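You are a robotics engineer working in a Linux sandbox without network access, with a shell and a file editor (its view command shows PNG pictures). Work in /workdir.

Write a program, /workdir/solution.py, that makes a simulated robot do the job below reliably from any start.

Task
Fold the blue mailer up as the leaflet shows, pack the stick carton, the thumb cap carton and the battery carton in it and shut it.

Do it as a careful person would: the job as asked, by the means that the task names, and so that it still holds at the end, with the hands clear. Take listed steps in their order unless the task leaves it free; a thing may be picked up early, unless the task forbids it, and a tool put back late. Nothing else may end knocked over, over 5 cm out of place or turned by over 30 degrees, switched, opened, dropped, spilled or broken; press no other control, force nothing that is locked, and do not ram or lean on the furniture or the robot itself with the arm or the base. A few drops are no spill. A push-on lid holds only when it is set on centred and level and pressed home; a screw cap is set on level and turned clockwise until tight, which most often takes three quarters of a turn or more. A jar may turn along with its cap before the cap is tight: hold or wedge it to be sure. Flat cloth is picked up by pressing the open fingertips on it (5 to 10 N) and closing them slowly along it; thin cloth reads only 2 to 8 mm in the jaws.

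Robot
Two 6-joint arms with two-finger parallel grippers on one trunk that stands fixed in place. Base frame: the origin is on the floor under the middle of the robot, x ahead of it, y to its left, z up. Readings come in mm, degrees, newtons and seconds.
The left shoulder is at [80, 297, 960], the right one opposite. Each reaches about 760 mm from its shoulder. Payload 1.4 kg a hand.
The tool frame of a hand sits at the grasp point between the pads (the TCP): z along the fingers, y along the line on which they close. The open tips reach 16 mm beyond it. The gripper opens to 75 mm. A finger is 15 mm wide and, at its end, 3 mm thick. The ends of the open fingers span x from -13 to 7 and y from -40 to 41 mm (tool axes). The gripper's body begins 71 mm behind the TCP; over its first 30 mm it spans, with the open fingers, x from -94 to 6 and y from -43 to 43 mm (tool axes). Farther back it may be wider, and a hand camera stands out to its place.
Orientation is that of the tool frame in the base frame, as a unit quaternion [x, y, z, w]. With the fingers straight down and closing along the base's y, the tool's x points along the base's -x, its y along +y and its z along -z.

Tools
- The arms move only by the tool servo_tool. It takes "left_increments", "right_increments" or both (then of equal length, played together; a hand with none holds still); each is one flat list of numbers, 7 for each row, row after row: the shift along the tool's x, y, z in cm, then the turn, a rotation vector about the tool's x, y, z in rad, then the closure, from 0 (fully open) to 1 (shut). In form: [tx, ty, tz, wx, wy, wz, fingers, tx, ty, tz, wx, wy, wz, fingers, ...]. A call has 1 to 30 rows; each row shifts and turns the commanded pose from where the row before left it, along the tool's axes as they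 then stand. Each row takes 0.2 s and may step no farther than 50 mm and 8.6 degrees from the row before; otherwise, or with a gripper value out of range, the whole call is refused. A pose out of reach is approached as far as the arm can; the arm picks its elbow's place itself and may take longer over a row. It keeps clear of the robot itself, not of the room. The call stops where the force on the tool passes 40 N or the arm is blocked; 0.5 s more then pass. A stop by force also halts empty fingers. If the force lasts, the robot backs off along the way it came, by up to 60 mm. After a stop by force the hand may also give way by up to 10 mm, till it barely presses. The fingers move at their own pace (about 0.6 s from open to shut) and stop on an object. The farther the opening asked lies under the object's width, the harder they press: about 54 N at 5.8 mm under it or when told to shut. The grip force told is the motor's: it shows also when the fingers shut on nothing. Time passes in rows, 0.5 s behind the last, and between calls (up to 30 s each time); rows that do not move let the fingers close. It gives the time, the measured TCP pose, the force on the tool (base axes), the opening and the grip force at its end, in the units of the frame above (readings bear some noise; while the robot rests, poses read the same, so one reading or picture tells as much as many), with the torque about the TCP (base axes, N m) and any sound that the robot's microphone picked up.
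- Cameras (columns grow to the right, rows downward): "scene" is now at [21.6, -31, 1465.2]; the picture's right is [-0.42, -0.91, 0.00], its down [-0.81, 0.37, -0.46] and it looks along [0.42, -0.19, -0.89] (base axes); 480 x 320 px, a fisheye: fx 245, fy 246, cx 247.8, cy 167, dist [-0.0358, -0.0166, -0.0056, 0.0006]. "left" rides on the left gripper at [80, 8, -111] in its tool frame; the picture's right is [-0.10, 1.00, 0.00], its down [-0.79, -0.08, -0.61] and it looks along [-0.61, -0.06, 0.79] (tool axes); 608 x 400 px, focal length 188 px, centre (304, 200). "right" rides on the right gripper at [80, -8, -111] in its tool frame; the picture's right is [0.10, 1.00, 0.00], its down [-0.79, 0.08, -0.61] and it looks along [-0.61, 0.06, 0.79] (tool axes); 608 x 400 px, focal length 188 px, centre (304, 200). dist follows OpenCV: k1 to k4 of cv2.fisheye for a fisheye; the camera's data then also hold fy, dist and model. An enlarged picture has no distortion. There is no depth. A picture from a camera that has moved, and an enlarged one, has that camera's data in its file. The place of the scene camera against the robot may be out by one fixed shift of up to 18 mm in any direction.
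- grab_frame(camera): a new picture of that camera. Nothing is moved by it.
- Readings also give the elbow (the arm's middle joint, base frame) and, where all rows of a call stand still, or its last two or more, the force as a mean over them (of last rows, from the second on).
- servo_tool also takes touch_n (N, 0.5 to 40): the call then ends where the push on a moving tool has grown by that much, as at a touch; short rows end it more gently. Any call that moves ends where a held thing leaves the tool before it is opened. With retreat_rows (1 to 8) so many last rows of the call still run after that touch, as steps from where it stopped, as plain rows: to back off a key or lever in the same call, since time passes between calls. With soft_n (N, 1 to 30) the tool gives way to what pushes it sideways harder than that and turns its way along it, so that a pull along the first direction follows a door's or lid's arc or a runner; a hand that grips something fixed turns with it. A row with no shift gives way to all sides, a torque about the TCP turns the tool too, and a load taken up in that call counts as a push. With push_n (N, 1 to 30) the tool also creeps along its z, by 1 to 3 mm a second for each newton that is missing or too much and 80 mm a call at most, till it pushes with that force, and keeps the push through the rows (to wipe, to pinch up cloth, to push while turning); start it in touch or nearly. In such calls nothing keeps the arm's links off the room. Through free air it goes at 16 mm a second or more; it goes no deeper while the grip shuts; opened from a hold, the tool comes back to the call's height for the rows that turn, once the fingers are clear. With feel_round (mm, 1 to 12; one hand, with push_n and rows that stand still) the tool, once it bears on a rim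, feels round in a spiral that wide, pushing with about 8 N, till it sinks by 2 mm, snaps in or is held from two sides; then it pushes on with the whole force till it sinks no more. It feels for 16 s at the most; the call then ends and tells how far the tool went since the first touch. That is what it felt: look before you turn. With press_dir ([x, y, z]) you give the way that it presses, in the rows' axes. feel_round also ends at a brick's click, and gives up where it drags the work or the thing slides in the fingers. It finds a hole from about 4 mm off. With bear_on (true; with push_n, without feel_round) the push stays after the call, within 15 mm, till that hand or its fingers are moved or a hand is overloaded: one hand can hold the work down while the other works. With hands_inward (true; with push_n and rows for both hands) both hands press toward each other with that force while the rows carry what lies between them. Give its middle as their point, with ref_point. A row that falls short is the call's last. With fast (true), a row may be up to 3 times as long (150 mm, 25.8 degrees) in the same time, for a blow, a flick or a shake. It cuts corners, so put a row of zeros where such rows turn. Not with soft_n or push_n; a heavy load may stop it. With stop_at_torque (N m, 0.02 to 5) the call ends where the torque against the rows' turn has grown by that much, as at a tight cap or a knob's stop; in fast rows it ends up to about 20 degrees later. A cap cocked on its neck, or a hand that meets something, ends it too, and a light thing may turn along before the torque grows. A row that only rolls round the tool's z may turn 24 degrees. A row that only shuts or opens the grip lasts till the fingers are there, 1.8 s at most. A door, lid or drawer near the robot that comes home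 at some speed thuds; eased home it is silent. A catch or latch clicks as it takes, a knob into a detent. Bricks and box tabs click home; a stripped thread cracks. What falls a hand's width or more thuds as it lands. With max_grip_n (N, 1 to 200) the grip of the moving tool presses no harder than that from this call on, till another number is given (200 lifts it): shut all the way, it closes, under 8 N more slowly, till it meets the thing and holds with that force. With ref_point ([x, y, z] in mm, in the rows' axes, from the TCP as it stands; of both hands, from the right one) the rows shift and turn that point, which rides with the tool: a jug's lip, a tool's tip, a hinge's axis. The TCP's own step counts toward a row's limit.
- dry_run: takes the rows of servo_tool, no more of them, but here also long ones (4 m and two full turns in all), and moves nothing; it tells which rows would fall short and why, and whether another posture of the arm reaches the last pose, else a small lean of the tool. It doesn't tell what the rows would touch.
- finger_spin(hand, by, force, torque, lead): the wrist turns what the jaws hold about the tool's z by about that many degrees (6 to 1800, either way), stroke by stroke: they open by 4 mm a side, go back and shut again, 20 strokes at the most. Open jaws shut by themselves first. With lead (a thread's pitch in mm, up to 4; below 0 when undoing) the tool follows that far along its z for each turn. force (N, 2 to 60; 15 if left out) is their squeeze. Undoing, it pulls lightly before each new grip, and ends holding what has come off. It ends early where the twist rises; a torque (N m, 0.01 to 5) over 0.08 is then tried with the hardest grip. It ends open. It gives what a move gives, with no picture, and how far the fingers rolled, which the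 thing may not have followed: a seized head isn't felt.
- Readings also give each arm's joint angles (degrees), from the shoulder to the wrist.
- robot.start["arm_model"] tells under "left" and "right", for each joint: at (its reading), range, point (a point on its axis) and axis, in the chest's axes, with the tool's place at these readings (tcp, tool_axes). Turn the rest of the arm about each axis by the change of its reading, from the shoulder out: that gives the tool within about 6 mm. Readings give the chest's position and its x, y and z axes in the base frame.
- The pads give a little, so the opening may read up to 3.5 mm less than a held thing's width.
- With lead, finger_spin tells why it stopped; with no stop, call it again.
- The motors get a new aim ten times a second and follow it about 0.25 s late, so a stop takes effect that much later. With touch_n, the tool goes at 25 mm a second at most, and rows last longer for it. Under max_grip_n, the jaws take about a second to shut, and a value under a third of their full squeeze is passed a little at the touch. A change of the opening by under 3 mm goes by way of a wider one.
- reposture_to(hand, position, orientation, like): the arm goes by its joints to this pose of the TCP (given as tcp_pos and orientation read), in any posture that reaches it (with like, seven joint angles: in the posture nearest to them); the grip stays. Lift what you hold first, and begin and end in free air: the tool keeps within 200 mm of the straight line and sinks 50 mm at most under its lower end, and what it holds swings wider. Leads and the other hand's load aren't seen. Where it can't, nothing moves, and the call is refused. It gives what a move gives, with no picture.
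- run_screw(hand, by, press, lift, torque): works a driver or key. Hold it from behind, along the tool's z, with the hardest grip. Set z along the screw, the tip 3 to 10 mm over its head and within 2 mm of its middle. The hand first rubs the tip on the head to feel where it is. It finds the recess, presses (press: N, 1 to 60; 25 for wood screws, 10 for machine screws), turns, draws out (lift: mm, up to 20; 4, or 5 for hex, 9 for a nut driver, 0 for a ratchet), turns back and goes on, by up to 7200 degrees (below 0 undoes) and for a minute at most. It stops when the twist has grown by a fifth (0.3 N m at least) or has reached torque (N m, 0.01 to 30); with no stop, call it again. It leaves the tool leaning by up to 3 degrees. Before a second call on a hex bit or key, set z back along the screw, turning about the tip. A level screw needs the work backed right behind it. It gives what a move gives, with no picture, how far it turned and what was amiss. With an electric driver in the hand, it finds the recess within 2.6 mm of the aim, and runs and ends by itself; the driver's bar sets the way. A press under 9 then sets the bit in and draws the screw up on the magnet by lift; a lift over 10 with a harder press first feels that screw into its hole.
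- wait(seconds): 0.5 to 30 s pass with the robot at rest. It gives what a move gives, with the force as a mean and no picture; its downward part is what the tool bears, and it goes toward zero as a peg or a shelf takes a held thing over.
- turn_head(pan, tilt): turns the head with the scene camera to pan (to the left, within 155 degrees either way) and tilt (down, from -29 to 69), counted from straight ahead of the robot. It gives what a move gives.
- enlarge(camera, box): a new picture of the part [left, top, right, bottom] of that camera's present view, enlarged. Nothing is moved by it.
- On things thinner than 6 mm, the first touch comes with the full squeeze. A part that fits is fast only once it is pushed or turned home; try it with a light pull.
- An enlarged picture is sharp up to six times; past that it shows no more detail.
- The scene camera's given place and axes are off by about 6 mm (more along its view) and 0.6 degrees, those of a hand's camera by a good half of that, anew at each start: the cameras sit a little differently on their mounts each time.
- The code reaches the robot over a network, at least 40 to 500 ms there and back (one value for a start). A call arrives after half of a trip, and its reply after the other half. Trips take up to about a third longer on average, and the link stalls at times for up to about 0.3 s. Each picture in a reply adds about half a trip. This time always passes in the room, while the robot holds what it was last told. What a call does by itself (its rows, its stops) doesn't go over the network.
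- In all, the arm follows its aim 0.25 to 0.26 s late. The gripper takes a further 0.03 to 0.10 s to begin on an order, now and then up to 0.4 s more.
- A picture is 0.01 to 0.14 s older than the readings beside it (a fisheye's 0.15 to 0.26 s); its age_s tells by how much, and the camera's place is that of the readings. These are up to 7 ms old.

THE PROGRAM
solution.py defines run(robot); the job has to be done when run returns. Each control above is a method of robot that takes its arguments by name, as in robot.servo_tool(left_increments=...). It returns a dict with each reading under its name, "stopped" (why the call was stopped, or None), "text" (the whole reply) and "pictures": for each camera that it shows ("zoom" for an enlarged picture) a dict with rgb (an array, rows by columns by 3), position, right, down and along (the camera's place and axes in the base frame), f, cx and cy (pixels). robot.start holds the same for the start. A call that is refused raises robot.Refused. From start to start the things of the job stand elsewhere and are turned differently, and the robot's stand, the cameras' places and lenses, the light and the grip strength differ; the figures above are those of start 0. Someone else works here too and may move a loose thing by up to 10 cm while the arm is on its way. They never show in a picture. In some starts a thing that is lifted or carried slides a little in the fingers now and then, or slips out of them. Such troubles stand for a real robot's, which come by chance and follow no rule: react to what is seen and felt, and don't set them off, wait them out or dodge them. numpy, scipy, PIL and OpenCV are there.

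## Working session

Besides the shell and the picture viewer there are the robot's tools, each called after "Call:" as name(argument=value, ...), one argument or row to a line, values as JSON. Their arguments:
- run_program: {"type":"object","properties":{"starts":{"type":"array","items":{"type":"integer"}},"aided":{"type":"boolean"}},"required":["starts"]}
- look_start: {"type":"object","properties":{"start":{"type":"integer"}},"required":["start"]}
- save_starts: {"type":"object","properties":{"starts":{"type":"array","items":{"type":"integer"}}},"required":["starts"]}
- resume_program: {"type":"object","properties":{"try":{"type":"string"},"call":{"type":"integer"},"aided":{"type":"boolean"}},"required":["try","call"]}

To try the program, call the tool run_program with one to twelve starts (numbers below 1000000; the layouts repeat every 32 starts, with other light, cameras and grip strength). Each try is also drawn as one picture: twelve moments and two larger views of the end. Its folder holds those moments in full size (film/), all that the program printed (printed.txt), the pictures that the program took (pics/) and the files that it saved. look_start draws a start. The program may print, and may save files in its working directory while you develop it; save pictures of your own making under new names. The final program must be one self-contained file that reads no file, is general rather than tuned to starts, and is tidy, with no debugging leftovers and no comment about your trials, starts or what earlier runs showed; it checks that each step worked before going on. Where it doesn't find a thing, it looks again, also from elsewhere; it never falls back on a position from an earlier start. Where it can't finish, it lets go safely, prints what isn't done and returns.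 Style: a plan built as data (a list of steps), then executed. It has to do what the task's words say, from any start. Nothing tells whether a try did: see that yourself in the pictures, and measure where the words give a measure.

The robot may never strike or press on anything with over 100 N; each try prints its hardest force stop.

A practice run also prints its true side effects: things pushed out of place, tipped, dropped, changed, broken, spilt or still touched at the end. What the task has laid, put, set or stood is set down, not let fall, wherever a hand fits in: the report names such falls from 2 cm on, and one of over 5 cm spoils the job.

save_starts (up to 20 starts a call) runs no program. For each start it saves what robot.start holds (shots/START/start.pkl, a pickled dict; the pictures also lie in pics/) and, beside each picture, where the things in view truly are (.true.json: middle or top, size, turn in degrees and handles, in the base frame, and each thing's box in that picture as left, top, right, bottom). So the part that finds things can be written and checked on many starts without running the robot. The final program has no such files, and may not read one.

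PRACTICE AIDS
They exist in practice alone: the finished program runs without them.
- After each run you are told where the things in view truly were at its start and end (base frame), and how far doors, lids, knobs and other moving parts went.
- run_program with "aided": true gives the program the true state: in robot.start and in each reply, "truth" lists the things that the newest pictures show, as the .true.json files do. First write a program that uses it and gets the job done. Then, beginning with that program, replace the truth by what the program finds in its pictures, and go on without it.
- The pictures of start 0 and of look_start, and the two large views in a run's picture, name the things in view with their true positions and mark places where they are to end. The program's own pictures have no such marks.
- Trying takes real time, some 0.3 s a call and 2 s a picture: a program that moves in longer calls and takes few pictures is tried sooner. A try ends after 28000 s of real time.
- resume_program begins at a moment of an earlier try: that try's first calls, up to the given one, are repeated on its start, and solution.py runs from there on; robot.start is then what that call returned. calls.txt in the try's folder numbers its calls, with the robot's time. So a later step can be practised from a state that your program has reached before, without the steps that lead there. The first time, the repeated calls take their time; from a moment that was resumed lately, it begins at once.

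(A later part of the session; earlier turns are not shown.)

```bash
cd /workdir; cat src/p6_fold.py src/p7_plan.py
```

```text
# ------------------------------------------------------- folding the mailer

ON_BASE = Hold((62, 10, 3), turned(ALONG, y=43), 23, 60, touch=HEEL)
BEHIND_CREASE = Hold((58, 116, 3), turned(ALONG, y=30, x=1.5), 22, OPENING, touch=(7, 37.5, 16),
                     way=((0, 0, 90), (0, 0, 12)))
ON_SIDE = Hold((158, 0, 3), turned(ALONG, y=38), 22, 70, touch=(6, 0, 15))
ON_RIM = Hold((83, -22, 74), turned(ACROSS, x=22, y=24), 20, 0, touch=HEEL, way=((28, 0, 70), (10, 0, 25), (3, 0, 8)))
FRONT_TOP = Hold((40, -53, 71.5), turned(ALONG, y=28), 3, 40, BOARD, touch=(0, 1.5, -6), way=((0, 0, 90), (0, 0, 40)))
FRONT_END = Hold((66, -51.5, 50), turned(ALONG, y=40), 12, 40, BOARD, way=((90, -15, 110), (0, 0, 70), (0, 0, 35)))
FRONT_CORNER = Hold((66, -51.5, 54), turned(ALONG, y=53), 18, 36, BOARD, way=((100, 0, 60), (25, 0, 42), (0, 0, 30)))
BACK_EAR = Hold((85, 26.5, 39.5), turned(ACROSS, x=42), 15, 36, BOARD, way=((0, -60, 67),))
SIDE_WALL = Hold((84.8, -3, 38), turned(ACROSS, x=30), 14, 40, 9.5, way=((80, -40, 110), (0, -20, 70), (0, 0, 40)))


def springs(angle):
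    """The part (in radians) of a first bend by this angle that a crease springs back by."""
    return np.radians(min(angle, 0.44 * angle + 5.5))


def resistance(angle):
    """How hard a fresh crease resists a bend by this angle, in the measure of springs."""
    return np.interp(angle, (0, 10, 22, 90, 150), (0, 0.45, 0.72, 0.8, 1.25))


def lid_frame(lid):
    return hinge((0, 51.5, 1.5), X, 90) @ hinge((0, 122.3, 1.5), X, lid)


def tuck_frame(lid, tuck):
    return lid_frame(lid) @ hinge((0, 221.9, 1.5), X, tuck)


def carry_mailer(job, hand, station, doubts=()):
    """Move the mailer over the table by the panel that the hand pinches."""
    for _ in range(3):
        if job.is_at(station, 10, 3):
            break
        way = [hand.holding(), hand.holding(0, 8 * Z)]
        hand.anchor, job.box = station @ job.box.inverse() @ hand.anchor, station
        hand.go(way + [hand.holding(0, 8 * Z).slowly(12), hand.holding(3).slowly()])
        job.look(doubts)
    hand.bear_down()


def at_front_edge(hand, angle, depth, tilt, push=0, down=0, opening=OPENING, shift=STILL):
    """One pad at the front wall's edge, its tip this deep below it, pushing toward the crease."""
    along, up = vec(0, -cos(angle), sin(angle)), vec(0, sin(angle), cos(angle))
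    R = turned(ALONG, y=np.interp(angle, (20, 60), (20, 28)), x=tilt)
    force = -push * along + np.interp(angle, (0, 12, 40, 90), (0, 2, 3, 3.5)) * up * (push > 0) - down * Z
    return hand.aim(vec(40, -51.5, 1.5) + 70.8 * along - 1.5 * up + shift, R, opening, force,
                    (7 - 7 * depth / 22, max(opening, 3) / 2, 16 - depth))


def lift_front(job):
    """Set a fingertip on the table, push it against the front wall's edge and draw the edge up a little."""
    hand, holder = job.left, job.right

    def lifting(angle, push=0, down=0, shift=STILL):
        return at_front_edge(hand, angle, 0, 4 - angle / 2, push, down, shift=shift)

    holder.take(ON_BASE)
    hand.go(hand.reach([lifting(0, shift=(0, -7, 60)), lifting(0, shift=(0, -7, 10))])
            + [lifting(0, shift=(0, -7, -1)).slowly(), lifting(0, 0, 1.5, -7 * Y), lifting(0, 0, 1).slowly(2)],
            grip=FULL_GRIP)
    job.body.move({hand.name: [lifting(0, push, 1) for push in (4, 7, 10, 11, 11)]
                   + [lifting(angle, 11).slowly(8) for angle in (0, 1, *range(2, 33, 2))],
                   holder.name: [holder.holding(ON_BASE.force, brace=brace) for brace in (0, 0, 2, 4, 6)]})
    job.body.move({hand.name: [lifting(28, 11), lifting(22, 8), lifting(16, 4), lifting(14),
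                               lifting(14, shift=-12 * Y).slowly(), lifting(14, shift=(0, -12, 40))],
                   holder.name: [holder.holding(ON_BASE.force, brace=brace) for brace in (6, 4, 2, 0)]})
    job.angles["front"] = 10
    job.look({"front": (0, 30)})


def raise_front(job):
    """Get a pad below the lifted edge of the front wall, push the wall upright, and pinch it."""
    hand, first = job.left, job.angles["front"]

    def raising(angle, push=0, opening=OPENING, shift=STILL):
        depth = np.interp(angle, (45, 85), (min(20, 72 * sin(first) - 1), 22))
        return at_front_edge(hand, angle, depth, np.interp(angle, (30, 90), (16, 0)), push, 0, opening, shift)

    job.right.take(ON_BASE)
    hand.begin(FRONT_TOP)
    hand.go(hand.reach([raising(first, shift=(0, -12, 40)), raising(first, shift=(0, -12, 10))])
            + [raising(first, shift=-12 * Y).slowly(), raising(first).slowly(), raising(first, 4), raising(first, 7)]
            + [raising(angle, np.interp(angle, (30, 50, 80), (7, 4, 0.1))) for angle in np.arange(first + 3, 90, 3)]
            + [raising(90, 0.1, opening) for opening in (OPENING, 55, 40, 30, 20, 10, 0, 0, 0)], grip=FULL_GRIP)
    hand.bear_down()
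    job.angles["front"] = 88
    job.right.release()
    job.look()


def fold_back(job):
    """Hold the back wall down and turn the base over it by the front wall; set the base down again."""
    hand, holder = job.left, job.right

    def tilted(tilt, pitch, force):
        top = vec(40, 51.5 - 103 * cos(tilt), 1.5 + 103 * sin(tilt)) + turn(X * pitch) @ vec(0, -1.5, 70)
        return hand.aim(top, turned(FRONT_TOP.R, x=pitch), 0, force, FRONT_TOP.touch)

    def bending(tilt, onto_crease=0):
        bend = springs(tilt) + np.radians(np.interp(tilt, (0, 50, 90, 150), (-42, 8, 25, 45)))
        push = 0.5 + 2.72 * bend + np.interp(tilt, (130, 155), (0, 4))
        return tilted(tilt, np.interp(tilt, (80, 135), (0, -3)),
                      turn(-X * tilt) @ vec(0, onto_crease, push))

    carry_mailer(job, hand, tilt_station(job))
    holder.take(BEHIND_CREASE)
    hand.go([bending(tilt) for tilt in range(5, 121, 5)] + [bending(120, 8)] * 2)
    way = [holder.holding(0, shift) for shift in (STILL, STILL, 8 * Z, (50, 45, 28), (180, 55, 128), (290, -60, 178))]
    holder.hold = holder.anchor = None
    holder.go(way)
    hand.go([bending(tilt, 7) for tilt in range(125, 146, 5)])
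    job.body.wait(30)
    hand.go([tilted(tilt, np.interp(tilt, (0, 20, 60, 100, 140), (10, 28, 42, 40, 0)),
                    -Z * np.interp(tilt, (40, 70, 100, 140), (4, 3, 2, 6))) for tilt in range(140, -1, -5)]
            + [hand.holding(6)])
    job.angles["back"] = 65
    job.look({"back": (0, 95)})


def overfold_front(job):
    """Bend the front wall far inward, so that it stays upright; pinch it again by its end."""
    hand = job.left

    def pushing(angle, force=0, opening=30, gap=0):
        up, out = vec(0, -cos(angle), sin(angle)), vec(0, -sin(angle), -cos(angle))
        drag = np.interp(angle, (90, 110, 140), (1, 2, 0)) * (force > 3)
        return hand.aim(vec(30, -51.5, 1.5) + 53 * up + (1.5 + gap) * out, FRONT_TOP.R, opening,
                        -force * out - drag * up, (5, opening / 2, 16))

    def effort(angle):
        return 5.3 * min(springs(angle), np.radians(angle - 48)) + np.interp(angle, (125, 155), (0, 9))

    carry_mailer(job, hand, front_station(job), {"back": (40, 95)})
    job.right.take(ON_SIDE)
    hand.begin(FRONT_END)
    hand.go([pushing(90, 2, 0)] * 2 + [pushing(90, 3, opening) for opening in (15, 30, 30)]
            + [pushing(angle, effort(angle)) for angle in range(95, 156, 5)])
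    job.body.wait(15)
    hand.go([pushing(angle, (angle - 90) / 10) for angle in range(150, 89, -10)] + [pushing(90, gap=13)]
            + [hand.holding(opening=30).slowly(12)] + [hand.holding(opening=width) for width in (20, 10, 0, 0, 0)])
    hand.bear_down()
    job.right.release()
    job.angles.update({"right front ear": -20, "left front ear": -20})
    carry_mailer(job, hand, work_station(job), {"back": (40, 95), "right front ear": (-40, 10),
                                                "left front ear": (-40, 10)})


def fold_ear(job, hand, wall):
    """Push an ear far inward with the shut fingers while the other hand holds the front wall."""
    end, name = (1 if wall == "back" else -1), f"{hand.name} {wall} ear"

    def pushing(angle, force=0, gap=0, shift=STILL):
        along, out = vec(cos(angle), -end * sin(angle), 0), vec(sin(angle), end * cos(angle), 0)
        if wall == "back":
            R = turned(ACROSS, y=52, z=np.interp(angle, (-30, 60, 150), (0, -8, -35)))
            gap += np.interp(angle, (0, 90, 150), (8, 3, 7))
        else:
            R = turned(ALONG, y=45, z=np.interp(angle, (0, 90, 150), (-32, -15, 8)))
            gap += np.interp(angle, (0, 90, 150), (6, 6, 8))
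        slope = turn(X * end * (job.angles[wall] - 90))
        height, down = np.interp(angle, (20, 90), (15, 20)), np.interp(angle, (50, 90), (0.3, 0))
        return hand.aim(vec(85, 51.5 * end, 1.5) + slope @ (height * Z + 37 * along + gap * out) + shift, R, 0,
                        -force * (out + down * Z))

    hand.other.take(FRONT_END)
    if hand.hold:
        hand.release()
        job.look({"back": (40, 95)})
    first, last = int(min(job.angles[name], 0)) - 5, 153 if wall == "back" else 145
    hand.go(hand.reach([pushing(first, gap=14, shift=(50, 0, 35)), pushing(first, gap=14), pushing(first)])
            + [pushing(angle, 0.5 + 3.2 * resistance(angle - first)) for angle in range(first + 4, last + 1, 4)])
    job.body.wait(4)
    hand.go([pushing(angle, (angle - 90) / 20) for angle in range(last - 5, 89, -10)]
            + [pushing(85, gap=15), pushing(85, gap=15, shift=(50, 0, 70))])
    job.angles[name] = 85
    job.look({name: (-30, 120), "back": (40, 95)})


def raise_back(job):
    """Pinch the left back ear and pull the back wall upright by it."""
    hand, first = job.left, job.angles["back"]

    def by_ear(wall, opening=0, force=0, back=0):
        slope = hinge((0, 51.5, 1.5), X, wall - 90)
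        R = slope.R @ BACK_EAR.R
        return hand.aim(slope(BACK_EAR.point) - back * R[:, 2], R, opening, -force * Z)

    job.right.take(FRONT_END)
    hand.begin(BACK_EAR)
    hand.go(hand.reach([by_ear(first, 36, back=70), by_ear(first, 36, back=40)]) + [by_ear(first, 36).slowly(10)]
            + [by_ear(first, opening) for opening in (25, 12, 0, 0, 0)], grip=FULL_GRIP)
    hand.go([by_ear(wall, force=(wall - first) / 4) for wall in np.linspace(first, 90, 6)])
    hand.bear_down()
    job.right.release()
    job.angles.update({"back": 88, "left back ear": 90})
    job.look({"back": (50, 100), "front": (60, 100)})


def side_axes(pitch):
    return turned(ACROSS, x=25 + np.interp(pitch, (0, 50), (5, 0)), y=pitch)


def astride(hand, pitch, width, height, force=(-3, 0, -2), opening=None):
    """The fingers astride the side wall, this far apart, the outer pad on its outside."""
    return hand.aim((89.7, 0, height), side_axes(pitch), width if opening is None else opening, force,
                    (0, -width / 2, 16))


def roll_side(job, hand, hold):
    """Get under the side flap, raise the outer wall and roll the inner wall down over the ears."""
    holder = hand.other

    def under(point, pitch=55, opening=0, force=STILL):
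        return hand.aim(vec(point) - 3 * Y, side_axes(pitch), opening, force, (0, opening / 2, 16))

    def curling(wall, inner, radius, pitch, opening=0):
        def way(angle):
            return vec(cos(angle), 0, sin(angle))
        point = vec(88.2, 0, 1.5) + 71.1 * way(wall) + 6.8 * way(wall + inner / 2) + radius * way(wall + inner)
        return under(point + 5 * way(wall + inner - 90), pitch, opening, 1.5 * way(wall + inner + 90))

    holder.take(hold)
    if hand.hold:
        hand.release()
        job.look()
    job.body.move({holder.name: [holder.holding(), holder.holding(0, 28 * Z, roll=3).slowly(8)],
                   hand.name: hand.reach([under((275, -10, 70))])})
    hand.go([under((265, -10, 16)), under((260, -10, 10)).slowly(), under((205, -5, 12)).slowly(8)])
    holder.go([holder.holding(0, 5 * Z).slowly(8), holder.holding().slowly(), holder.holding(14)])
    job.angles.update({f"{hand.name} wall": 5, f"{hand.name} top": 2, f"{hand.name} inner": 2})
    job.look({f"{hand.name} wall": (0, 20)})
    hand.go([curling(*pose) for pose in ((8, 35, 45, 55), (20, 42, 45, 55), (38, 50, 42, 52), (55, 55, 40, 50),
                                         (60, 56, 40, 50, 30), (65, 58, 40, 50, 60), (78, 60, 38, 50, 60))]
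            + [astride(hand, *pose) for pose in ((50, 60, 52), (40, 58, 42), (25, 49, 38), (10, 38, 28), (3, 34, 22),
                                                 (0, 34, 12, (-1, 0, -3)))], step=12)
    lock_side(job, hand)


def lock_side(job, hand):
    """Squeeze the double wall, draw the inner wall down and press on the top till the tab clicks into its slot."""
    def on_top(height, force=0, y=-10):
        return hand.aim((84, y, height), turned(ALONG, y=10, x=18), 0, -force * Z)

    hand.go([astride(hand, 0, width, 20, -X) for width in (26, 18)] + [astride(hand, 0, 12, 20, STILL, 0)] * 5
            + [astride(hand, 0, 10, 20, STILL, 13)] * 3, grip=26)
    hand.go([astride(hand, 0, 10, 24, STILL, opening) for opening in (13, 0, 0, 0, 0, 0)]
            + [astride(hand, 0, 10, height, -force * Z, 0)
               for height, force in ((22, 5), (18, 10), (14, 14), (11, 16), (10, 16), (10, 16))], grip=6)
    hand.go([astride(hand, 0, 10, 13, STILL, opening) for opening in (0, 25, 25, 25, 25)]
            + [astride(hand, 0, 10, 100, STILL, 25).shifted(job.box.R @ Y * -25)], grip=FULL_GRIP)
    hand.go([on_top(100, y=-25), on_top(86), on_top(75, 2).slowly()] + [on_top(75, 27)] * 3
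            + [on_top(75), on_top(110)])
    job.angles.update({f"{hand.name} {panel}": 90 for panel in ("wall", "top", "inner", "front ear", "back ear")})


def stand_free(job):
    job.right.release()
    job.together(Hand.parking)
    job.look({"lid": (-30, 40)})


def fold_tuck(job):
    """Pinch the tuck flap and bend it far over, the lid leaning back."""
    hand, first = job.right, job.angles["lid"]

    def by_tuck(lid, tuck, opening=0, back=0, force=0):
        frame, slant = tuck_frame(lid, tuck), np.interp(tuck, (0, 100), (60, 80))
        R = tool_axes((-cos(slant), -sin(slant), 0), X)
        return hand.aim(frame(vec(38, 254.9, 1.5) - back * R[:, 2]), frame.R @ R, opening,
                        force * vec(0, cos(lid), sin(lid)))

    def bending(tuck):
        lid = np.interp(tuck, (0, 40, 130), (first, -8, -42))
        return by_tuck(lid, tuck, force=2.4 * springs(tuck) + 2.8 * springs(-lid))

    job.left.take(FRONT_CORNER)
    job.look()
    hand.go(hand.reach([by_tuck(first, 0, 40, 55).shifted(job.box.R @ X * 20), by_tuck(first, 0, 40, 45)])
            + [by_tuck(first, 0, 40).slowly(10)] + [by_tuck(first, 0, opening) for opening in (25, 12, 0, 0, 0)],
            grip=FULL_GRIP)
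    if not hand.pinches():
        raise Failed("the fingers have not got the tuck flap")
    hand.go([bending(tuck) for tuck in range(5, 131, 5)])
    job.body.wait(15)
    hand.go([by_tuck(*angles) for angles in np.linspace((-42, 130), (14, 66), 12)]
            + [by_tuck(4, 66, opening) for opening in (0, 30, 30, 30)] + [by_tuck(4, 66, 30, 50)])
    job.angles["tuck"] = 68
    job.look({"tuck": (0, 100), "lid": (-30, 40)})


def fold_wing(job, hand):
    """Push a wing of the lid round with one pad and squeeze it against the lid."""
    def pushing(angle, force=0, gap=0, shift=STILL):
        along, out = vec(cos(angle), -sin(angle), 0), vec(sin(angle), cos(angle), 0)
        gap += np.interp(angle, (0, 30, 90, 120), (9, 4, 1.5, 1.5))
        point = vec(76.7, 51.5, 103) + np.interp(angle, (90, 150), (38, 34)) * along + gap * out + shift
        opening = min(np.interp(angle, (20, 80), (10, 56)), np.interp(angle, (90, 115), (90, 53.5)) - point[1])
        R = turned(ALONG, y=64, z=np.interp(angle, (0, 110), (-8, -3)))
        return hand.aim(point, R, opening if angle > 80 else np.interp(angle, (20, 80), (10, 56)), -force * out,
                        (0, opening / 2 if angle > 80 else np.interp(angle, (20, 80), (10, 56)) / 2, 16))

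    def effort(angle):
        return 0.5 + 3.75 * resistance(angle) * np.interp(angle, (100, 135), (1, 0.4))

    hand.other.take(FRONT_CORNER)
    if hand.hold:
        hand.release()
        job.look()
    hand.go(hand.reach([pushing(0, gap=18, shift=(50, 0, 70)), pushing(0, gap=18, shift=40 * X), pushing(0, gap=18)])
            + [pushing(angle, effort(angle) * (angle > 0)) for angle in range(0, 91, 5)], grip=FULL_GRIP)
    hand.go([pushing(angle, effort(angle)) for angle in range(95, 161, 5)], step=12)
    job.body.wait(6)
    hand.go([pushing(angle) for angle in range(150, 89, -10)] + [pushing(88, gap=25), pushing(88, gap=70)])
    name = f"{hand.name} wing"
    job.angles[name] = 92
    job.look({name: (0, 120), "lid": (-30, 40)})


def shut_lid(job):
    """Span lid and tuck flap, bring them over with the flap squeezed in, and press the lid down."""
    hand, lid, tuck = job.right, job.angles["lid"], job.angles["tuck"]

    def spanning(lid, tuck, opening=None, force=0, pull=0, up=0, pitch=None):
        front, rear = tuck_frame(lid, tuck)((20, 261.9, 0)), lid_frame(lid)((20, 190.3, 0))
        on_lid = pitch is not None
        pitch = pitch if on_lid else heading((rear - front)[1:])
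        opening = opening or np.linalg.norm(rear - front)
        R = turned(ALONG, y=np.interp(pitch, (-50, -20, 10), (65, 54, 36)), x=pitch,
                   z=np.interp(pitch, (-50, -10), (-15, 0)))
        away = turn(X * pitch) @ Z
        return hand.aim((rear if on_lid else (front + rear) / 2) + up * away, R, opening,
                        -force * away - pull * vec(0, cos(lid), sin(lid)), (7, -opening / 2 * on_lid, 16))

    job.left.take(ON_RIM)
    if hand.hold:
        hand.release()
    job.look({"lid": (-30, 40), "tuck": (40, 100)})
    lid, tuck = job.angles["lid"], job.angles["tuck"]
    hand.go(hand.reach([spanning(lid, tuck, OPENING, up=up).shifted(job.box.R @ X * aside)
                        for up, aside in ((10, 100), (14, 50), (8, 0))])
            + [spanning(lid, tuck, OPENING).slowly(8), spanning(lid, tuck)], grip=FULL_GRIP)
    hand.go([spanning(*angles, force=1.5, pull=1) for angles in np.linspace((lid, tuck + 4), (40, 100), 10)]
            + [spanning(42, angle, force=1.5, pull=1) for angle in (104, 108, 112, 116, 120, 120, 120)]
            + [spanning(angle, 120, force=1.5, pull=1.5) for angle in range(45, 61, 3)], step=12)
    hand.go([spanning(62, 105, opening, 3, pitch=pitch) for opening, pitch in ((55, 18), (65, 8), (OPENING, 0))]
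            + [spanning(angle, 100, OPENING, 5, pitch=0).slowly(6) for angle in range(66, 91, 4)]
            + [spanning(90, 90, OPENING, 14, pitch=0)] * 3)
    job.body.wait(10)
    job.lid_gap = hand.miss()[2]
    hand.go([spanning(90, 90, OPENING, up=up, pitch=0) for up in (0, 100)])
    job.angles.update({"lid": 90, "tuck": 90, "right wing": 90, "left wing": 90})
    job.left.release()
    job.together(Hand.parking)


# ---------------------------------------------------------------- the plan

ATTEMPTS = 3


class Step:
    """One step of the plan: what to do and, unless the action checks itself, how to tell that it worked."""

    def __init__(self, name, action, check=lambda: True):
        self.name, self.action, self.check = name, action, check


def make_plan(job):
    right, left = job.right, job.left

    def step(name, action, *arguments, check=lambda: True):
        return Step(name, lambda: action(job, *arguments), check)

    def folded(panel, least):
        return lambda: job.angles[panel] >= least

    return [
        step("find the blank", survey),
        step("calibrate the hands", calibrate_hands, OUTLOOKS[:4], check=lambda: calibrated(job)),
        step("clear the cartons away", clear_cartons),
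        step("lay the blank square", slide_blank, check=lambda: job.is_at(flat_station(job), 20, 6)),
        step("calibrate the hands at the work", calibrate_hands, OUTLOOKS, check=lambda: calibrated(job)),
        step("lift the front wall's edge", lift_front, check=folded("front", 6)),
        step("raise the front wall", raise_front),
        step("fold the back wall up", fold_back, check=folded("back", 52)),
        step("fold the front wall up", overfold_front),
        *(step(f"fold the {hand.name} {wall} ear in", fold_ear, hand, wall,
               check=folded(f"{hand.name} {wall} ear", 55)) for hand in (right, left) for wall in ("back", "front")),
        step("set the back wall upright", raise_back, check=folded("back", 78)),
        step("roll the right wall over", roll_side, right, BACK_EAR, check=lambda: job.body.clicks >= 1),
        step("roll the left wall over", roll_side, left, SIDE_WALL, check=lambda: job.body.clicks >= 2),
        step("let the box stand", stand_free),
        *(step(f"pack the {number} carton", pack, bed) for number, bed in zip(("first", "second", "third"), BEDS)),
        step("fold the tuck flap", fold_tuck, check=folded("tuck", 48)),
        *(step(f"fold the {hand.name} wing", fold_wing, hand, check=folded(f"{hand.name} wing", 70))
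          for hand in (right, left)),
        step("shut the lid", shut_lid),
    ]


def perform(job, step):
    """Try a step till its check passes; the reason if it never does."""
    for _ in range(ATTEMPTS):
        try:
            step.action()
            if step.check():
                return None
            reason = "its check failed"
        except Failed as failure:
            reason = str(failure)
            recover(job)
    return reason


def recover(job):
    for hand in job.hands:
        if not hand.hold:
            try:
                hand.back_off()
                hand.park()
            except Failed:
                pass


def run(robot):
    job = Job(robot)
    plan = make_plan(job)
    for number, step in enumerate(plan):
        reason = perform(job, step)
        if reason:
            for hand in job.hands:
                hand.release()
            recover(job)
            print(f"Could not {step.name}: {reason}.")
            print("Not done:", ", ".join(later.name for later in plan[number:]))
            return
    print("The mailer is folded, packed and shut.")
```

```bash
cd /workdir; cat src/p2_vision.py src/p3_calib.py
```

```text
# ------------------------------------------------------ the mailer's shape

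BOARD = 3.0
MIRROR = np.diag([-1.0, 1, 1])
SIDES = {"right": 1, "left": -1}


def hinge(point, axis, angle):
    return Frame(point, turn(axis * angle)) @ Frame(-vec(point))


class Panel:
    """One piece of the blank between creases. The mailer's axes: x to the right, y toward the lid, z up."""

    def __init__(self, parent, outline):
        """The outline runs from one end of the crease round to the other, with the card on its left."""
        self.parent, self.outline = parent, np.array(outline, np.float32)
        self.pivot = vec(outline[0], BOARD / 2)
        self.axis = unit(vec(outline[-1], BOARD / 2) - self.pivot) * -1
        self.low = self.outline.min(0) - 2
        self.mask = np.zeros(np.int32(self.outline.max(0) - self.low + 4)[::-1], np.uint8)
        cv2.fillPoly(self.mask, [np.int32(np.round(self.outline - self.low))], 1)

    def covers(self, points):
        cells = np.clip(np.round(points[..., :2] - self.low), 0, np.array(self.mask.shape[::-1]) - 1).astype(int)
        return self.mask[cells[..., 1], cells[..., 0]] > 0

    def find_cut_edges(self, others):
        """Points along the edges that join no other panel, each with its outward direction and its length."""
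        found = []
        for a, b in zip(self.outline, np.roll(self.outline, -1, 0)):
            length = np.linalg.norm(b - a)
            count, out = int(np.ceil(length / 4)), vec((b - a)[1], (a - b)[0], 0) / length
            for point in (vec(a + (b - a) * (i + 0.5) / count, BOARD / 2) for i in range(count)):
                if not any(other.covers(point + 0.9 * out) for other in others):
                    found.append(vec(point, out * length / count))
        self.edge, self.out = np.split(np.reshape(found, (-1, 6)), 2, axis=1)


def mailer_panels():
    def mirrored(half):
        return [(-x, y) for x, y in half[::-1]]

    ear = [(85, 54.5), (128, 54.5), (132, 58), (132, 104), (107, 118.5), (85, 120)]
    front = [(0.1, -111.5), (7.4, -114.6), (10.5, -122.3), (85, -122.3), (85, -51.5)]
    tuck = [(72, 221.9)] + [(50 + 22 * cos(a), 263.7 + 22 * sin(a)) for a in np.linspace(0, 90, 5)]
    shapes = {"base": (None, [(88.2, -51.5), (88.2, 51.5), (-88.2, 51.5), (-88.2, -51.5)]),
              "front": ("base", mirrored(front) + front),
              "back": ("base", [(85, 51.5), (85, 122.3), (-85, 122.3), (-85, 51.5)]),
              "lid": ("back", [(76.7, 122.3), (76.7, 221.9), (-76.7, 221.9), (-76.7, 122.3)]),
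              "tuck": ("lid", tuck + mirrored(tuck))}
    sided = {"front ear": ("front", [(x, -y) for x, y in ear[::-1]]), "back ear": ("back", ear),
             "wall": ("base", [(88.2, -53), (159.3, -53), (159.3, 53), (88.2, 53)]),
             "top": ("wall", [(159.3, -48.5), (166.1, -48.3), (166.1, 48.3), (159.3, 48.5)]),
             "inner": ("top", [(166.1, -48.3), (235, -45.5), (235, 45.5), (166.1, 48.3)]),
             "wing": ("lid", [(76.7, 124.5), (88, 125.5), (100, 130), (112, 137.5), (125, 149.5), (138.5, 166),
                              (138.5, 192.5), (76.7, 214)])}
    for hand, side in SIDES.items():
        for name, (parent, outline) in sided.items():
            shapes[f"{hand} {name}"] = (f"{hand} {parent}" if parent in sided else parent,
                                        outline if side > 0 else mirrored(outline))
    panels = {name: Panel(*shape) for name, shape in shapes.items()}
    for panel in panels.values():
        panel.find_cut_edges([other for other in panels.values() if other is not panel])
    return panels


PANELS = mailer_panels()


def panel_frames(box, angles):
    """Where each panel lies, as a placement of the flat blank."""
    frames = {}
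    for name, panel in PANELS.items():
        frames[name] = frames[panel.parent] @ hinge(panel.pivot, panel.axis, angles[name]) if panel.parent else box
    return frames


# ------------------------------------------------------------------ vision

CARD_COLOUR = vec(60, 87, 118)


class View:
    """A picture with its camera, its colours balanced so that the mailer's card has its usual blue."""

    def __init__(self, data, error, gain):
        self.f, self.scale = data["f"], vec(data["f"], data.get("fy", data["f"]))
        self.centre = vec(data["cx"], data["cy"])
        self.dist = data["dist"] if data.get("model") == "fisheye" else None
        axes = Rotation.from_matrix(np.column_stack([data["right"], data["down"], data["along"]])).as_matrix()
        self.frame = error @ Frame(data["position"], axes)
        self.rgb = cv2.GaussianBlur(data["rgb"].astype(np.float32), (0, 0), 0.7)
        self.balance(gain)

    def balance(self, gain):
        self.rgb *= gain
        self.blue = self.contrast(2, 0)

    def contrast(self, first, second):
        a, b = self.rgb[..., first], self.rgb[..., second]
        return (a - b) / (a + b + 25)

    def project(self, points):
        c = (np.asarray(points, float) - self.frame.p) @ self.frame.R
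        if self.dist is None:
            gain = 1 / np.maximum(c[..., 2:], 1e-3)
        else:
            r = np.linalg.norm(c[..., :2], axis=-1, keepdims=True) + 1e-9
            angle = np.arctan2(r, c[..., 2:])
            gain = angle * np.polyval([*self.dist[::-1], 1], angle ** 2) / r
        return self.centre + self.scale * gain * c[..., :2]

    def sample(self, image, points):
        pixels = np.atleast_3d(self.project(points).T).T
        grid = (np.clip(pixels, -1e4, 1e4) - 0.5).astype(np.float32)
        return cv2.remap(image, grid[..., 0], grid[..., 1], cv2.INTER_LINEAR).reshape(points.shape[:-1] + image.shape[2:])

    def fill(self, canvas, points):
        cv2.fillPoly(canvas, [np.int32((np.clip(self.project(points), -1e4, 1e4) - 0.5) * 16)], 1, shift=4)

    def card_gain(self):
        """The colour gains that would give the blue card in this picture its usual colour."""
        card = self.rgb[self.blue > 0.15]
        return CARD_COLOUR / np.median(card, 0) if len(card) > 300 else np.ones(3)

    def robot(self):
        """The wide grey patches of the picture."""
        grey = np.uint8((self.blue > -0.2) & (self.blue < 0.11) & (self.contrast(1, 0) < 0.11))
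        return cv2.dilate(cv2.morphologyEx(grey, cv2.MORPH_OPEN, np.ones((7, 7))), np.ones((5, 5))) > 0

    def wood(self):
        return (self.blue < -0.2) & (self.contrast(0, 1) < 0.21) & (self.contrast(0, 1) > 0) & (self.rgb[..., 0] > 80)

    def carton(self, colour):
        if colour == "orange":
            return self.contrast(0, 1) > 0.23
        if colour == "green":
            return (self.contrast(1, 0) > 0.1) & (self.contrast(1, 2) > 0.06)
        return (np.abs(self.blue) < 0.15) & (self.rgb.min(2) > 120)

    def card(self):
        """From 1 on blue card to -1 off it, and 0 where the robot hides the view."""
        blue = np.minimum(self.blue - 0.13, 2 * self.contrast(2, 1) - 0.05)
        return np.clip(blue / 0.1, -1, 1) * ~self.robot()


def climb(score, start, steps, rounds=4):
    """The best values near start, found by steps along each in turn that are halved from round to round."""
    best, top, steps = vec(start), score(vec(start)), np.diag(vec(steps))
    for _ in range(rounds):
        for _ in range(8):
            before = top
            for step in steps:
                for trial in (best + step, best - step):
                    value = score(trial)
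                    if value > top:
                        best, top = trial, value
                        break
            if top == before:
                break
        steps = steps / 2
    return best, top


def draw_mailer(view, frames, shape):
    """The blue faces that the camera sees, as a mask; and the cut edges that it sees, with their areas in pixels."""
    canvas, points, areas, owners = np.zeros(shape, np.float32), [], [], []
    eyes = {name: frame.inverse()(view.frame.p) for name, frame in frames.items()}
    for name, panel in PANELS.items():
        height = np.full((len(panel.outline), 1), BOARD * (eyes[name][2] > 0))
        view.fill(canvas, frames[name](np.hstack([panel.outline, height])))
        sight = eyes[name] - panel.edge
        points.append(frames[name](panel.edge))
        areas.append(BOARD * view.f ** 2 * (sight * panel.out).sum(1) / np.linalg.norm(sight, axis=1) ** 3)
        owners += [name] * len(sight)
    points, areas, owners = np.vstack(points), np.concatenate(areas), np.array(owners)
    points, areas, owners = points[areas > 0], areas[areas > 0], owners[areas > 0]
    for name, panel in PANELS.items():
        local = frames[name].inverse()(points)
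        share = (BOARD / 2 - local[:, 2]) / (eyes[name][2] - local[:, 2] + 1e-9)
        crossing = local + share[:, None] * (eyes[name] - local)
        areas = areas * ~((share > 0.002) & (share < 1) & panel.covers(crossing) & (owners != name))
    return canvas, points, areas


def mailer_match(view, card, box, angles):
    """How many more blue pixels than others the mailer's faces cover, were it so placed and folded."""
    canvas, points, areas = draw_mailer(view, panel_frames(box, angles), card.shape)
    return float(np.vdot(canvas, card) - areas @ (view.sample(canvas, points) * view.sample(card, points)))


def fit_mailer(view, box, angles, doubts):
    """Fit the mailer's place and the angles named in doubts (each with its range) to a picture."""
    card, names = view.card().astype(np.float32), list(doubts)

    def state(values):
        return box @ level_frame(*values[:2], 0, values[2]), {**angles, **dict(zip(names, values[3:]))}

    def score(values):
        return mailer_match(view, card, *state(values)) - 0.5 * np.abs(values - expected).sum()

    expected = vec(0, 0, 0, [angles[name] for name in names])
    best = expected
    for steps in (vec(8, 8, 3, [8] * len(names)), vec(2, 2, 0.8, [3] * len(names))):
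        best, _ = climb(score, best, steps, 2)
        for i, name in enumerate(names):
            best = max([best] + [vec(best[:3 + i], angle, best[4 + i:]) for angle in np.arange(*doubts[name], 3)],
                       key=score)
    box, angles = state(climb(score, best, vec(1, 1, 0.4, [1.5] * len(names)), 2)[0])
    canvas = draw_mailer(view, panel_frames(box, angles), card.shape)[0]
    near = cv2.dilate(canvas, np.ones((41, 41)))
    wrong = cv2.morphologyEx(np.uint8(near * card * (1 - 2 * canvas) > 0.5), cv2.MORPH_OPEN, np.ones((6, 6)))
    return box, angles, wrong.sum() * (np.linalg.norm(box.p - view.frame.p) / view.f) ** 2


def find_edges(view, points, normals, reach):
    """For each model point: its pixel, the outward direction, how far off blue meets wood, and if it does."""
    pixels = view.project(points)
    along = view.project(points + 0.5 * np.cross(Z, normals)) - pixels
    out = along[:, ::-1] * (1, -1) / (np.linalg.norm(along, axis=1, keepdims=True) + 1e-9)
    out *= np.sign(((view.project(points + 0.5 * normals) - pixels) * out).sum(1, keepdims=True))
    steps = np.arange(-reach - 3, reach + 3.01, 0.5)
    grid = (np.clip(pixels[:, None] + out[:, None] * steps[:, None], -1e4, 1e4) - 0.5).astype(np.float32)
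    blue = cv2.remap(view.blue, grid[..., 0], grid[..., 1], cv2.INTER_LINEAR)
    drop = (blue[:, 4:-8] - blue[:, 8:-4]) * (blue[:, :-12] > 0.12) * (blue[:, 12:] < -0.05)
    drop *= 1 - 0.5 * (steps[6:-6] / reach) ** 2
    best = np.clip(drop.argmax(1), 1, drop.shape[1] - 2)
    before, peak, after = (drop[np.arange(len(best)), best + i] for i in (-1, 0, 1))
    fine = 0.25 * (before - after) / np.minimum(before - 2 * peak + after, -1e-3) * (before > 0) * (after > 0)
    ahead = (points - view.frame.p) @ view.frame.R[:, 2] > 20
    return pixels, out, steps[6:-6][best] + np.clip(fine, -0.5, 0.5), (peak > 0.1) & ahead


def fit_flat(view, blank, reaches=(45, 45, 30, 20, 12, 8, 5, 4, 3, 3)):
    """Lay the flat blank's outline on a picture: its frame, the fit's information and the edge points met."""
    points = np.vstack([panel.edge for panel in PANELS.values()])
    normals = np.vstack([panel.out for panel in PANELS.values()])
    normals /= np.linalg.norm(normals, axis=1, keepdims=True)
    free = ~np.any([panel.covers(points + 4 * normals) for panel in PANELS.values()], axis=0)
    points, normals = points[free] + Z * BOARD / 2, normals[free]
    for reach in reaches:
        placed = blank(points)
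        pixels, out, miss, found = find_edges(view, placed, normals @ blank.R.T, reach)
        if found.sum() < 20:
            return blank, np.zeros((6, 6)), 0
        moves = [axis for axis in np.eye(3)] + [np.cross(axis, placed - blank.p) / 100 for axis in np.eye(3)]
        J = np.column_stack([((view.project(placed + 0.1 * m) - pixels) * out).sum(1) * 10 for m in moves])
        change = np.zeros(6)
        for _ in range(6):
            weight = found / (1 + ((miss - J @ change) / max(0.5, reach / 6)) ** 2)
            information = (J.T * weight) @ J
            change = np.linalg.solve(information + np.eye(6) * 0.003 * reach, (J.T * weight) @ miss)
        blank = Frame(blank.p + change[:3], turn(np.degrees(change[3:] / 100)) @ blank.R)
    return blank, information, int((found & (np.abs(miss - J @ change) < 1)).sum())


class Table:
    """The table top as a map seen from above, in square cells."""

    CELL, CORNER, SHAPE = 4, vec(100, -500), (225, 300)

    def __init__(self, height):
        self.height = height
        cells = np.moveaxis(np.indices(self.SHAPE), 0, -1)
        self.points = np.dstack([self.CORNER + self.CELL * cells, np.full(self.SHAPE, height)])
        self.top, self.front, self.right = None, None, None

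    def seen(self, view, mask, above=0):
        return view.sample(mask.astype(np.float32), self.points + above * Z)

    def fill(self, canvas, points):
        cv2.fillPoly(canvas, [np.int32((points[:, :2] - self.CORNER)[:, ::-1] / self.CELL * 16)], 1, shift=4)

    def sample(self, canvas, points):
        cells = np.clip(np.round((points[:, :2] - self.CORNER) / self.CELL), 0, np.array(self.SHAPE) - 1).astype(int)
        return canvas[cells[:, 0], cells[:, 1]]

    def under_blank(self, blanks):
        canvas = np.zeros(self.SHAPE, np.uint8)
        for blank in blanks:
            for panel in PANELS.values():
                self.fill(canvas, blank(np.pad(panel.outline, ((0, 0), (0, 1)))))
        return canvas

    def find_blank(self, view):
        """Roughly where the flat blank lies, or None."""
        weights, pad = self.seen(view, view.card()), 80
        middle = self.points[pad, pad]
        padded, found = np.pad(weights, pad), []
        for yaw in range(-180, 180, 4):
            shape = self.under_blank([level_frame(*middle, yaw)])[:2 * pad + 1, :2 * pad + 1].astype(np.float32)
            _, best, _, (column, row) = cv2.minMaxLoc(cv2.matchTemplate(padded, shape, cv2.TM_CCORR))
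            found.append((best / shape.sum(), yaw, row, column))
        share, yaw, row, column = max(found)
        return level_frame(*self.points[row, column], yaw) if share > 0.5 else None

    def measure(self, view):
        """Find the free table top and its front and right edges."""
        wood = cv2.morphologyEx(np.uint8(self.seen(view, view.wood()) > 0.5), cv2.MORPH_OPEN, np.ones((3, 3)))
        _, labels, stats, _ = cv2.connectedComponentsWithStats(wood)
        rows, columns = np.nonzero(wood * (stats[labels, cv2.CC_STAT_AREA] > 600))
        if len(rows) < 2000:
            raise Failed("the table is not in sight")
        self.front = self.points[np.argmax(np.bincount(rows) > 20), 0, 0]
        self.right = self.points[0, np.argmax(np.bincount(columns) > 20), 1]
        self.top = np.zeros(self.SHAPE, np.uint8)
        for column in set(columns):
            self.top[rows.min():rows[columns == column].max() + 1, column] = 1

    def find_carton(self, view, carton):
        """Roughly where a carton lies: a spot of its colour with table or mailer round it; or None."""
        def mean(image, width):
            return cv2.blur(image, (width // self.CELL,) * 2)

        colour = self.seen(view, view.carton(carton.colour), carton.size[2])
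        ground = self.seen(view, view.wood() | (view.blue > 0.15))
        score = (mean(colour, 36) - 2 * mean(colour, 108)) * (mean(ground, 108) > 0.25) * self.top
        _, best, _, (column, row) = cv2.minMaxLoc(score)
        return self.points[row, column] if best > 0.15 else None


class Carton:
    """One of the cartons to be packed; its frame has x along its length and lies under its middle."""

    def __init__(self, name, colour, size):
        self.name, self.colour, self.size, self.frame = name, colour, vec(size), None

    def corners(self, frame):
        return frame(self.size * [(x, y, z) for x in (-0.5, 0.5) for y in (-0.5, 0.5) for z in (0, 1)])

    def outline(self, grown):
        return (self.size / 2 + vec(grown, 0)) * [(-1, -1, 0), (1, -1, 0), (1, 1, 0), (-1, 1, 0)]

    def footprint(self, grown):
        return (self.size / 2 + vec(grown, 0)) * [(x, y, 0) for x in (-1, -0.5, 0, 0.5, 1) for y in (-1, 0, 1)]

    def fit(self, view, near):
        """Find the carton in a picture, about a point under it; its frame, or None if it is not there."""
        own = cv2.morphologyEx(np.uint8(view.carton(self.colour)), cv2.MORPH_CLOSE, np.ones((7, 7))) > 0
        weights = np.where(own, 1, -1.0 * (view.wood() | (view.blue > 0.15))).astype(np.float32)

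        def mask(values):
            canvas = np.zeros(own.shape, np.float32)
            pixels = (view.project(self.corners(level_frame(*values[:2], near[2], values[2]))) - 0.5) * 16
            return cv2.fillConvexPoly(canvas, cv2.convexHull(np.int32(np.clip(pixels, -1e5, 1e5))), 1, shift=4)

        best, top = max((climb(lambda values: np.vdot(mask(values), weights), (*near[:2], yaw), (10, 10, 12), 5)
                         for yaw in (0, 45, 90, 135)), key=lambda found: found[1])
        return level_frame(*best[:2], near[2], best[2]) if top > 0.45 * mask(best).sum() > 0 else None


# ------------------------------------------------------------- calibration

ERROR_SPREAD = np.repeat([15, 1.2, 2.5, 2.5, 3.5, 0.35], 3)
OUTLOOKS = ((0, 0, 10), (-80, 90, 35), (80, -90, 35), (0, 0, 45), (-80, -90, 20), (0, 180, 15), (80, 90, 20))


def calibrate(arm):
    """Fit the arm's errors to where its camera saw the blank from several poses."""
    def misses(errors):
        terms = [errors / ERROR_SPREAD]
        for blank, reading, seen, root in arm.sightings:
            expected = arm.true_tool(reading, errors) @ arm.mount_error(errors) @ seen
            terms.append(root @ vec(expected.p - blank.p, np.radians(turn_of(expected.R @ blank.R.T)) * 100))
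        return np.concatenate(terms)
    arm.errors = least_squares(misses, arm.errors, x_scale=ERROR_SPREAD, loss="soft_l1", f_scale=2).x
    arm.aim = Aim(arm.true_tool(chain(arm.hand, arm.joints)[0], arm.errors), arm.aim.opening)


def sight_blank(body, arm, blank):
    """Note where the hand's camera sees the blank, and how surely, and calibrate the arm anew."""
    seen, information, count = fit_flat(body.balanced_picture(arm.hand), blank)
    if count < 85:
        return
    lever = np.eye(6)
    lever[:3, 3:] = np.cross(np.eye(3), blank.p - arm.tool.p).T / 100
    spread = np.linalg.inv(information / 2.5 + 1e-6 * np.eye(6)) + lever @ np.diag([0.25] * 3 + [0.06] * 3) @ lever.T
    arm.sightings.append((blank, arm.reading, arm.reading.inverse() @ arm.camera_error().inverse() @ seen,
                          np.linalg.cholesky(np.linalg.inv(spread)).T))
    calibrate(arm)


def outlook(arm, blank, roll, azimuth, tilt):
    """A pose over the blank with this roll and lean, as near its middle as the arm reaches; or None."""
    side = HANDS[arm.hand]
    for back in np.arange(0, 0.6, 0.06):
        place = blank((0, 20, 90))
        place[:2] += back * (shoulder(arm.hand) - place)[:2]
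        out = heading(place - shoulder(arm.hand))
        aim = Aim(Frame(place, tool_axes(lean(out + side * azimuth, tilt), turn(Z * (out + side * roll)) @ -X)))
        if arm.margin([aim]) > 6:
            return aim
    return None
```

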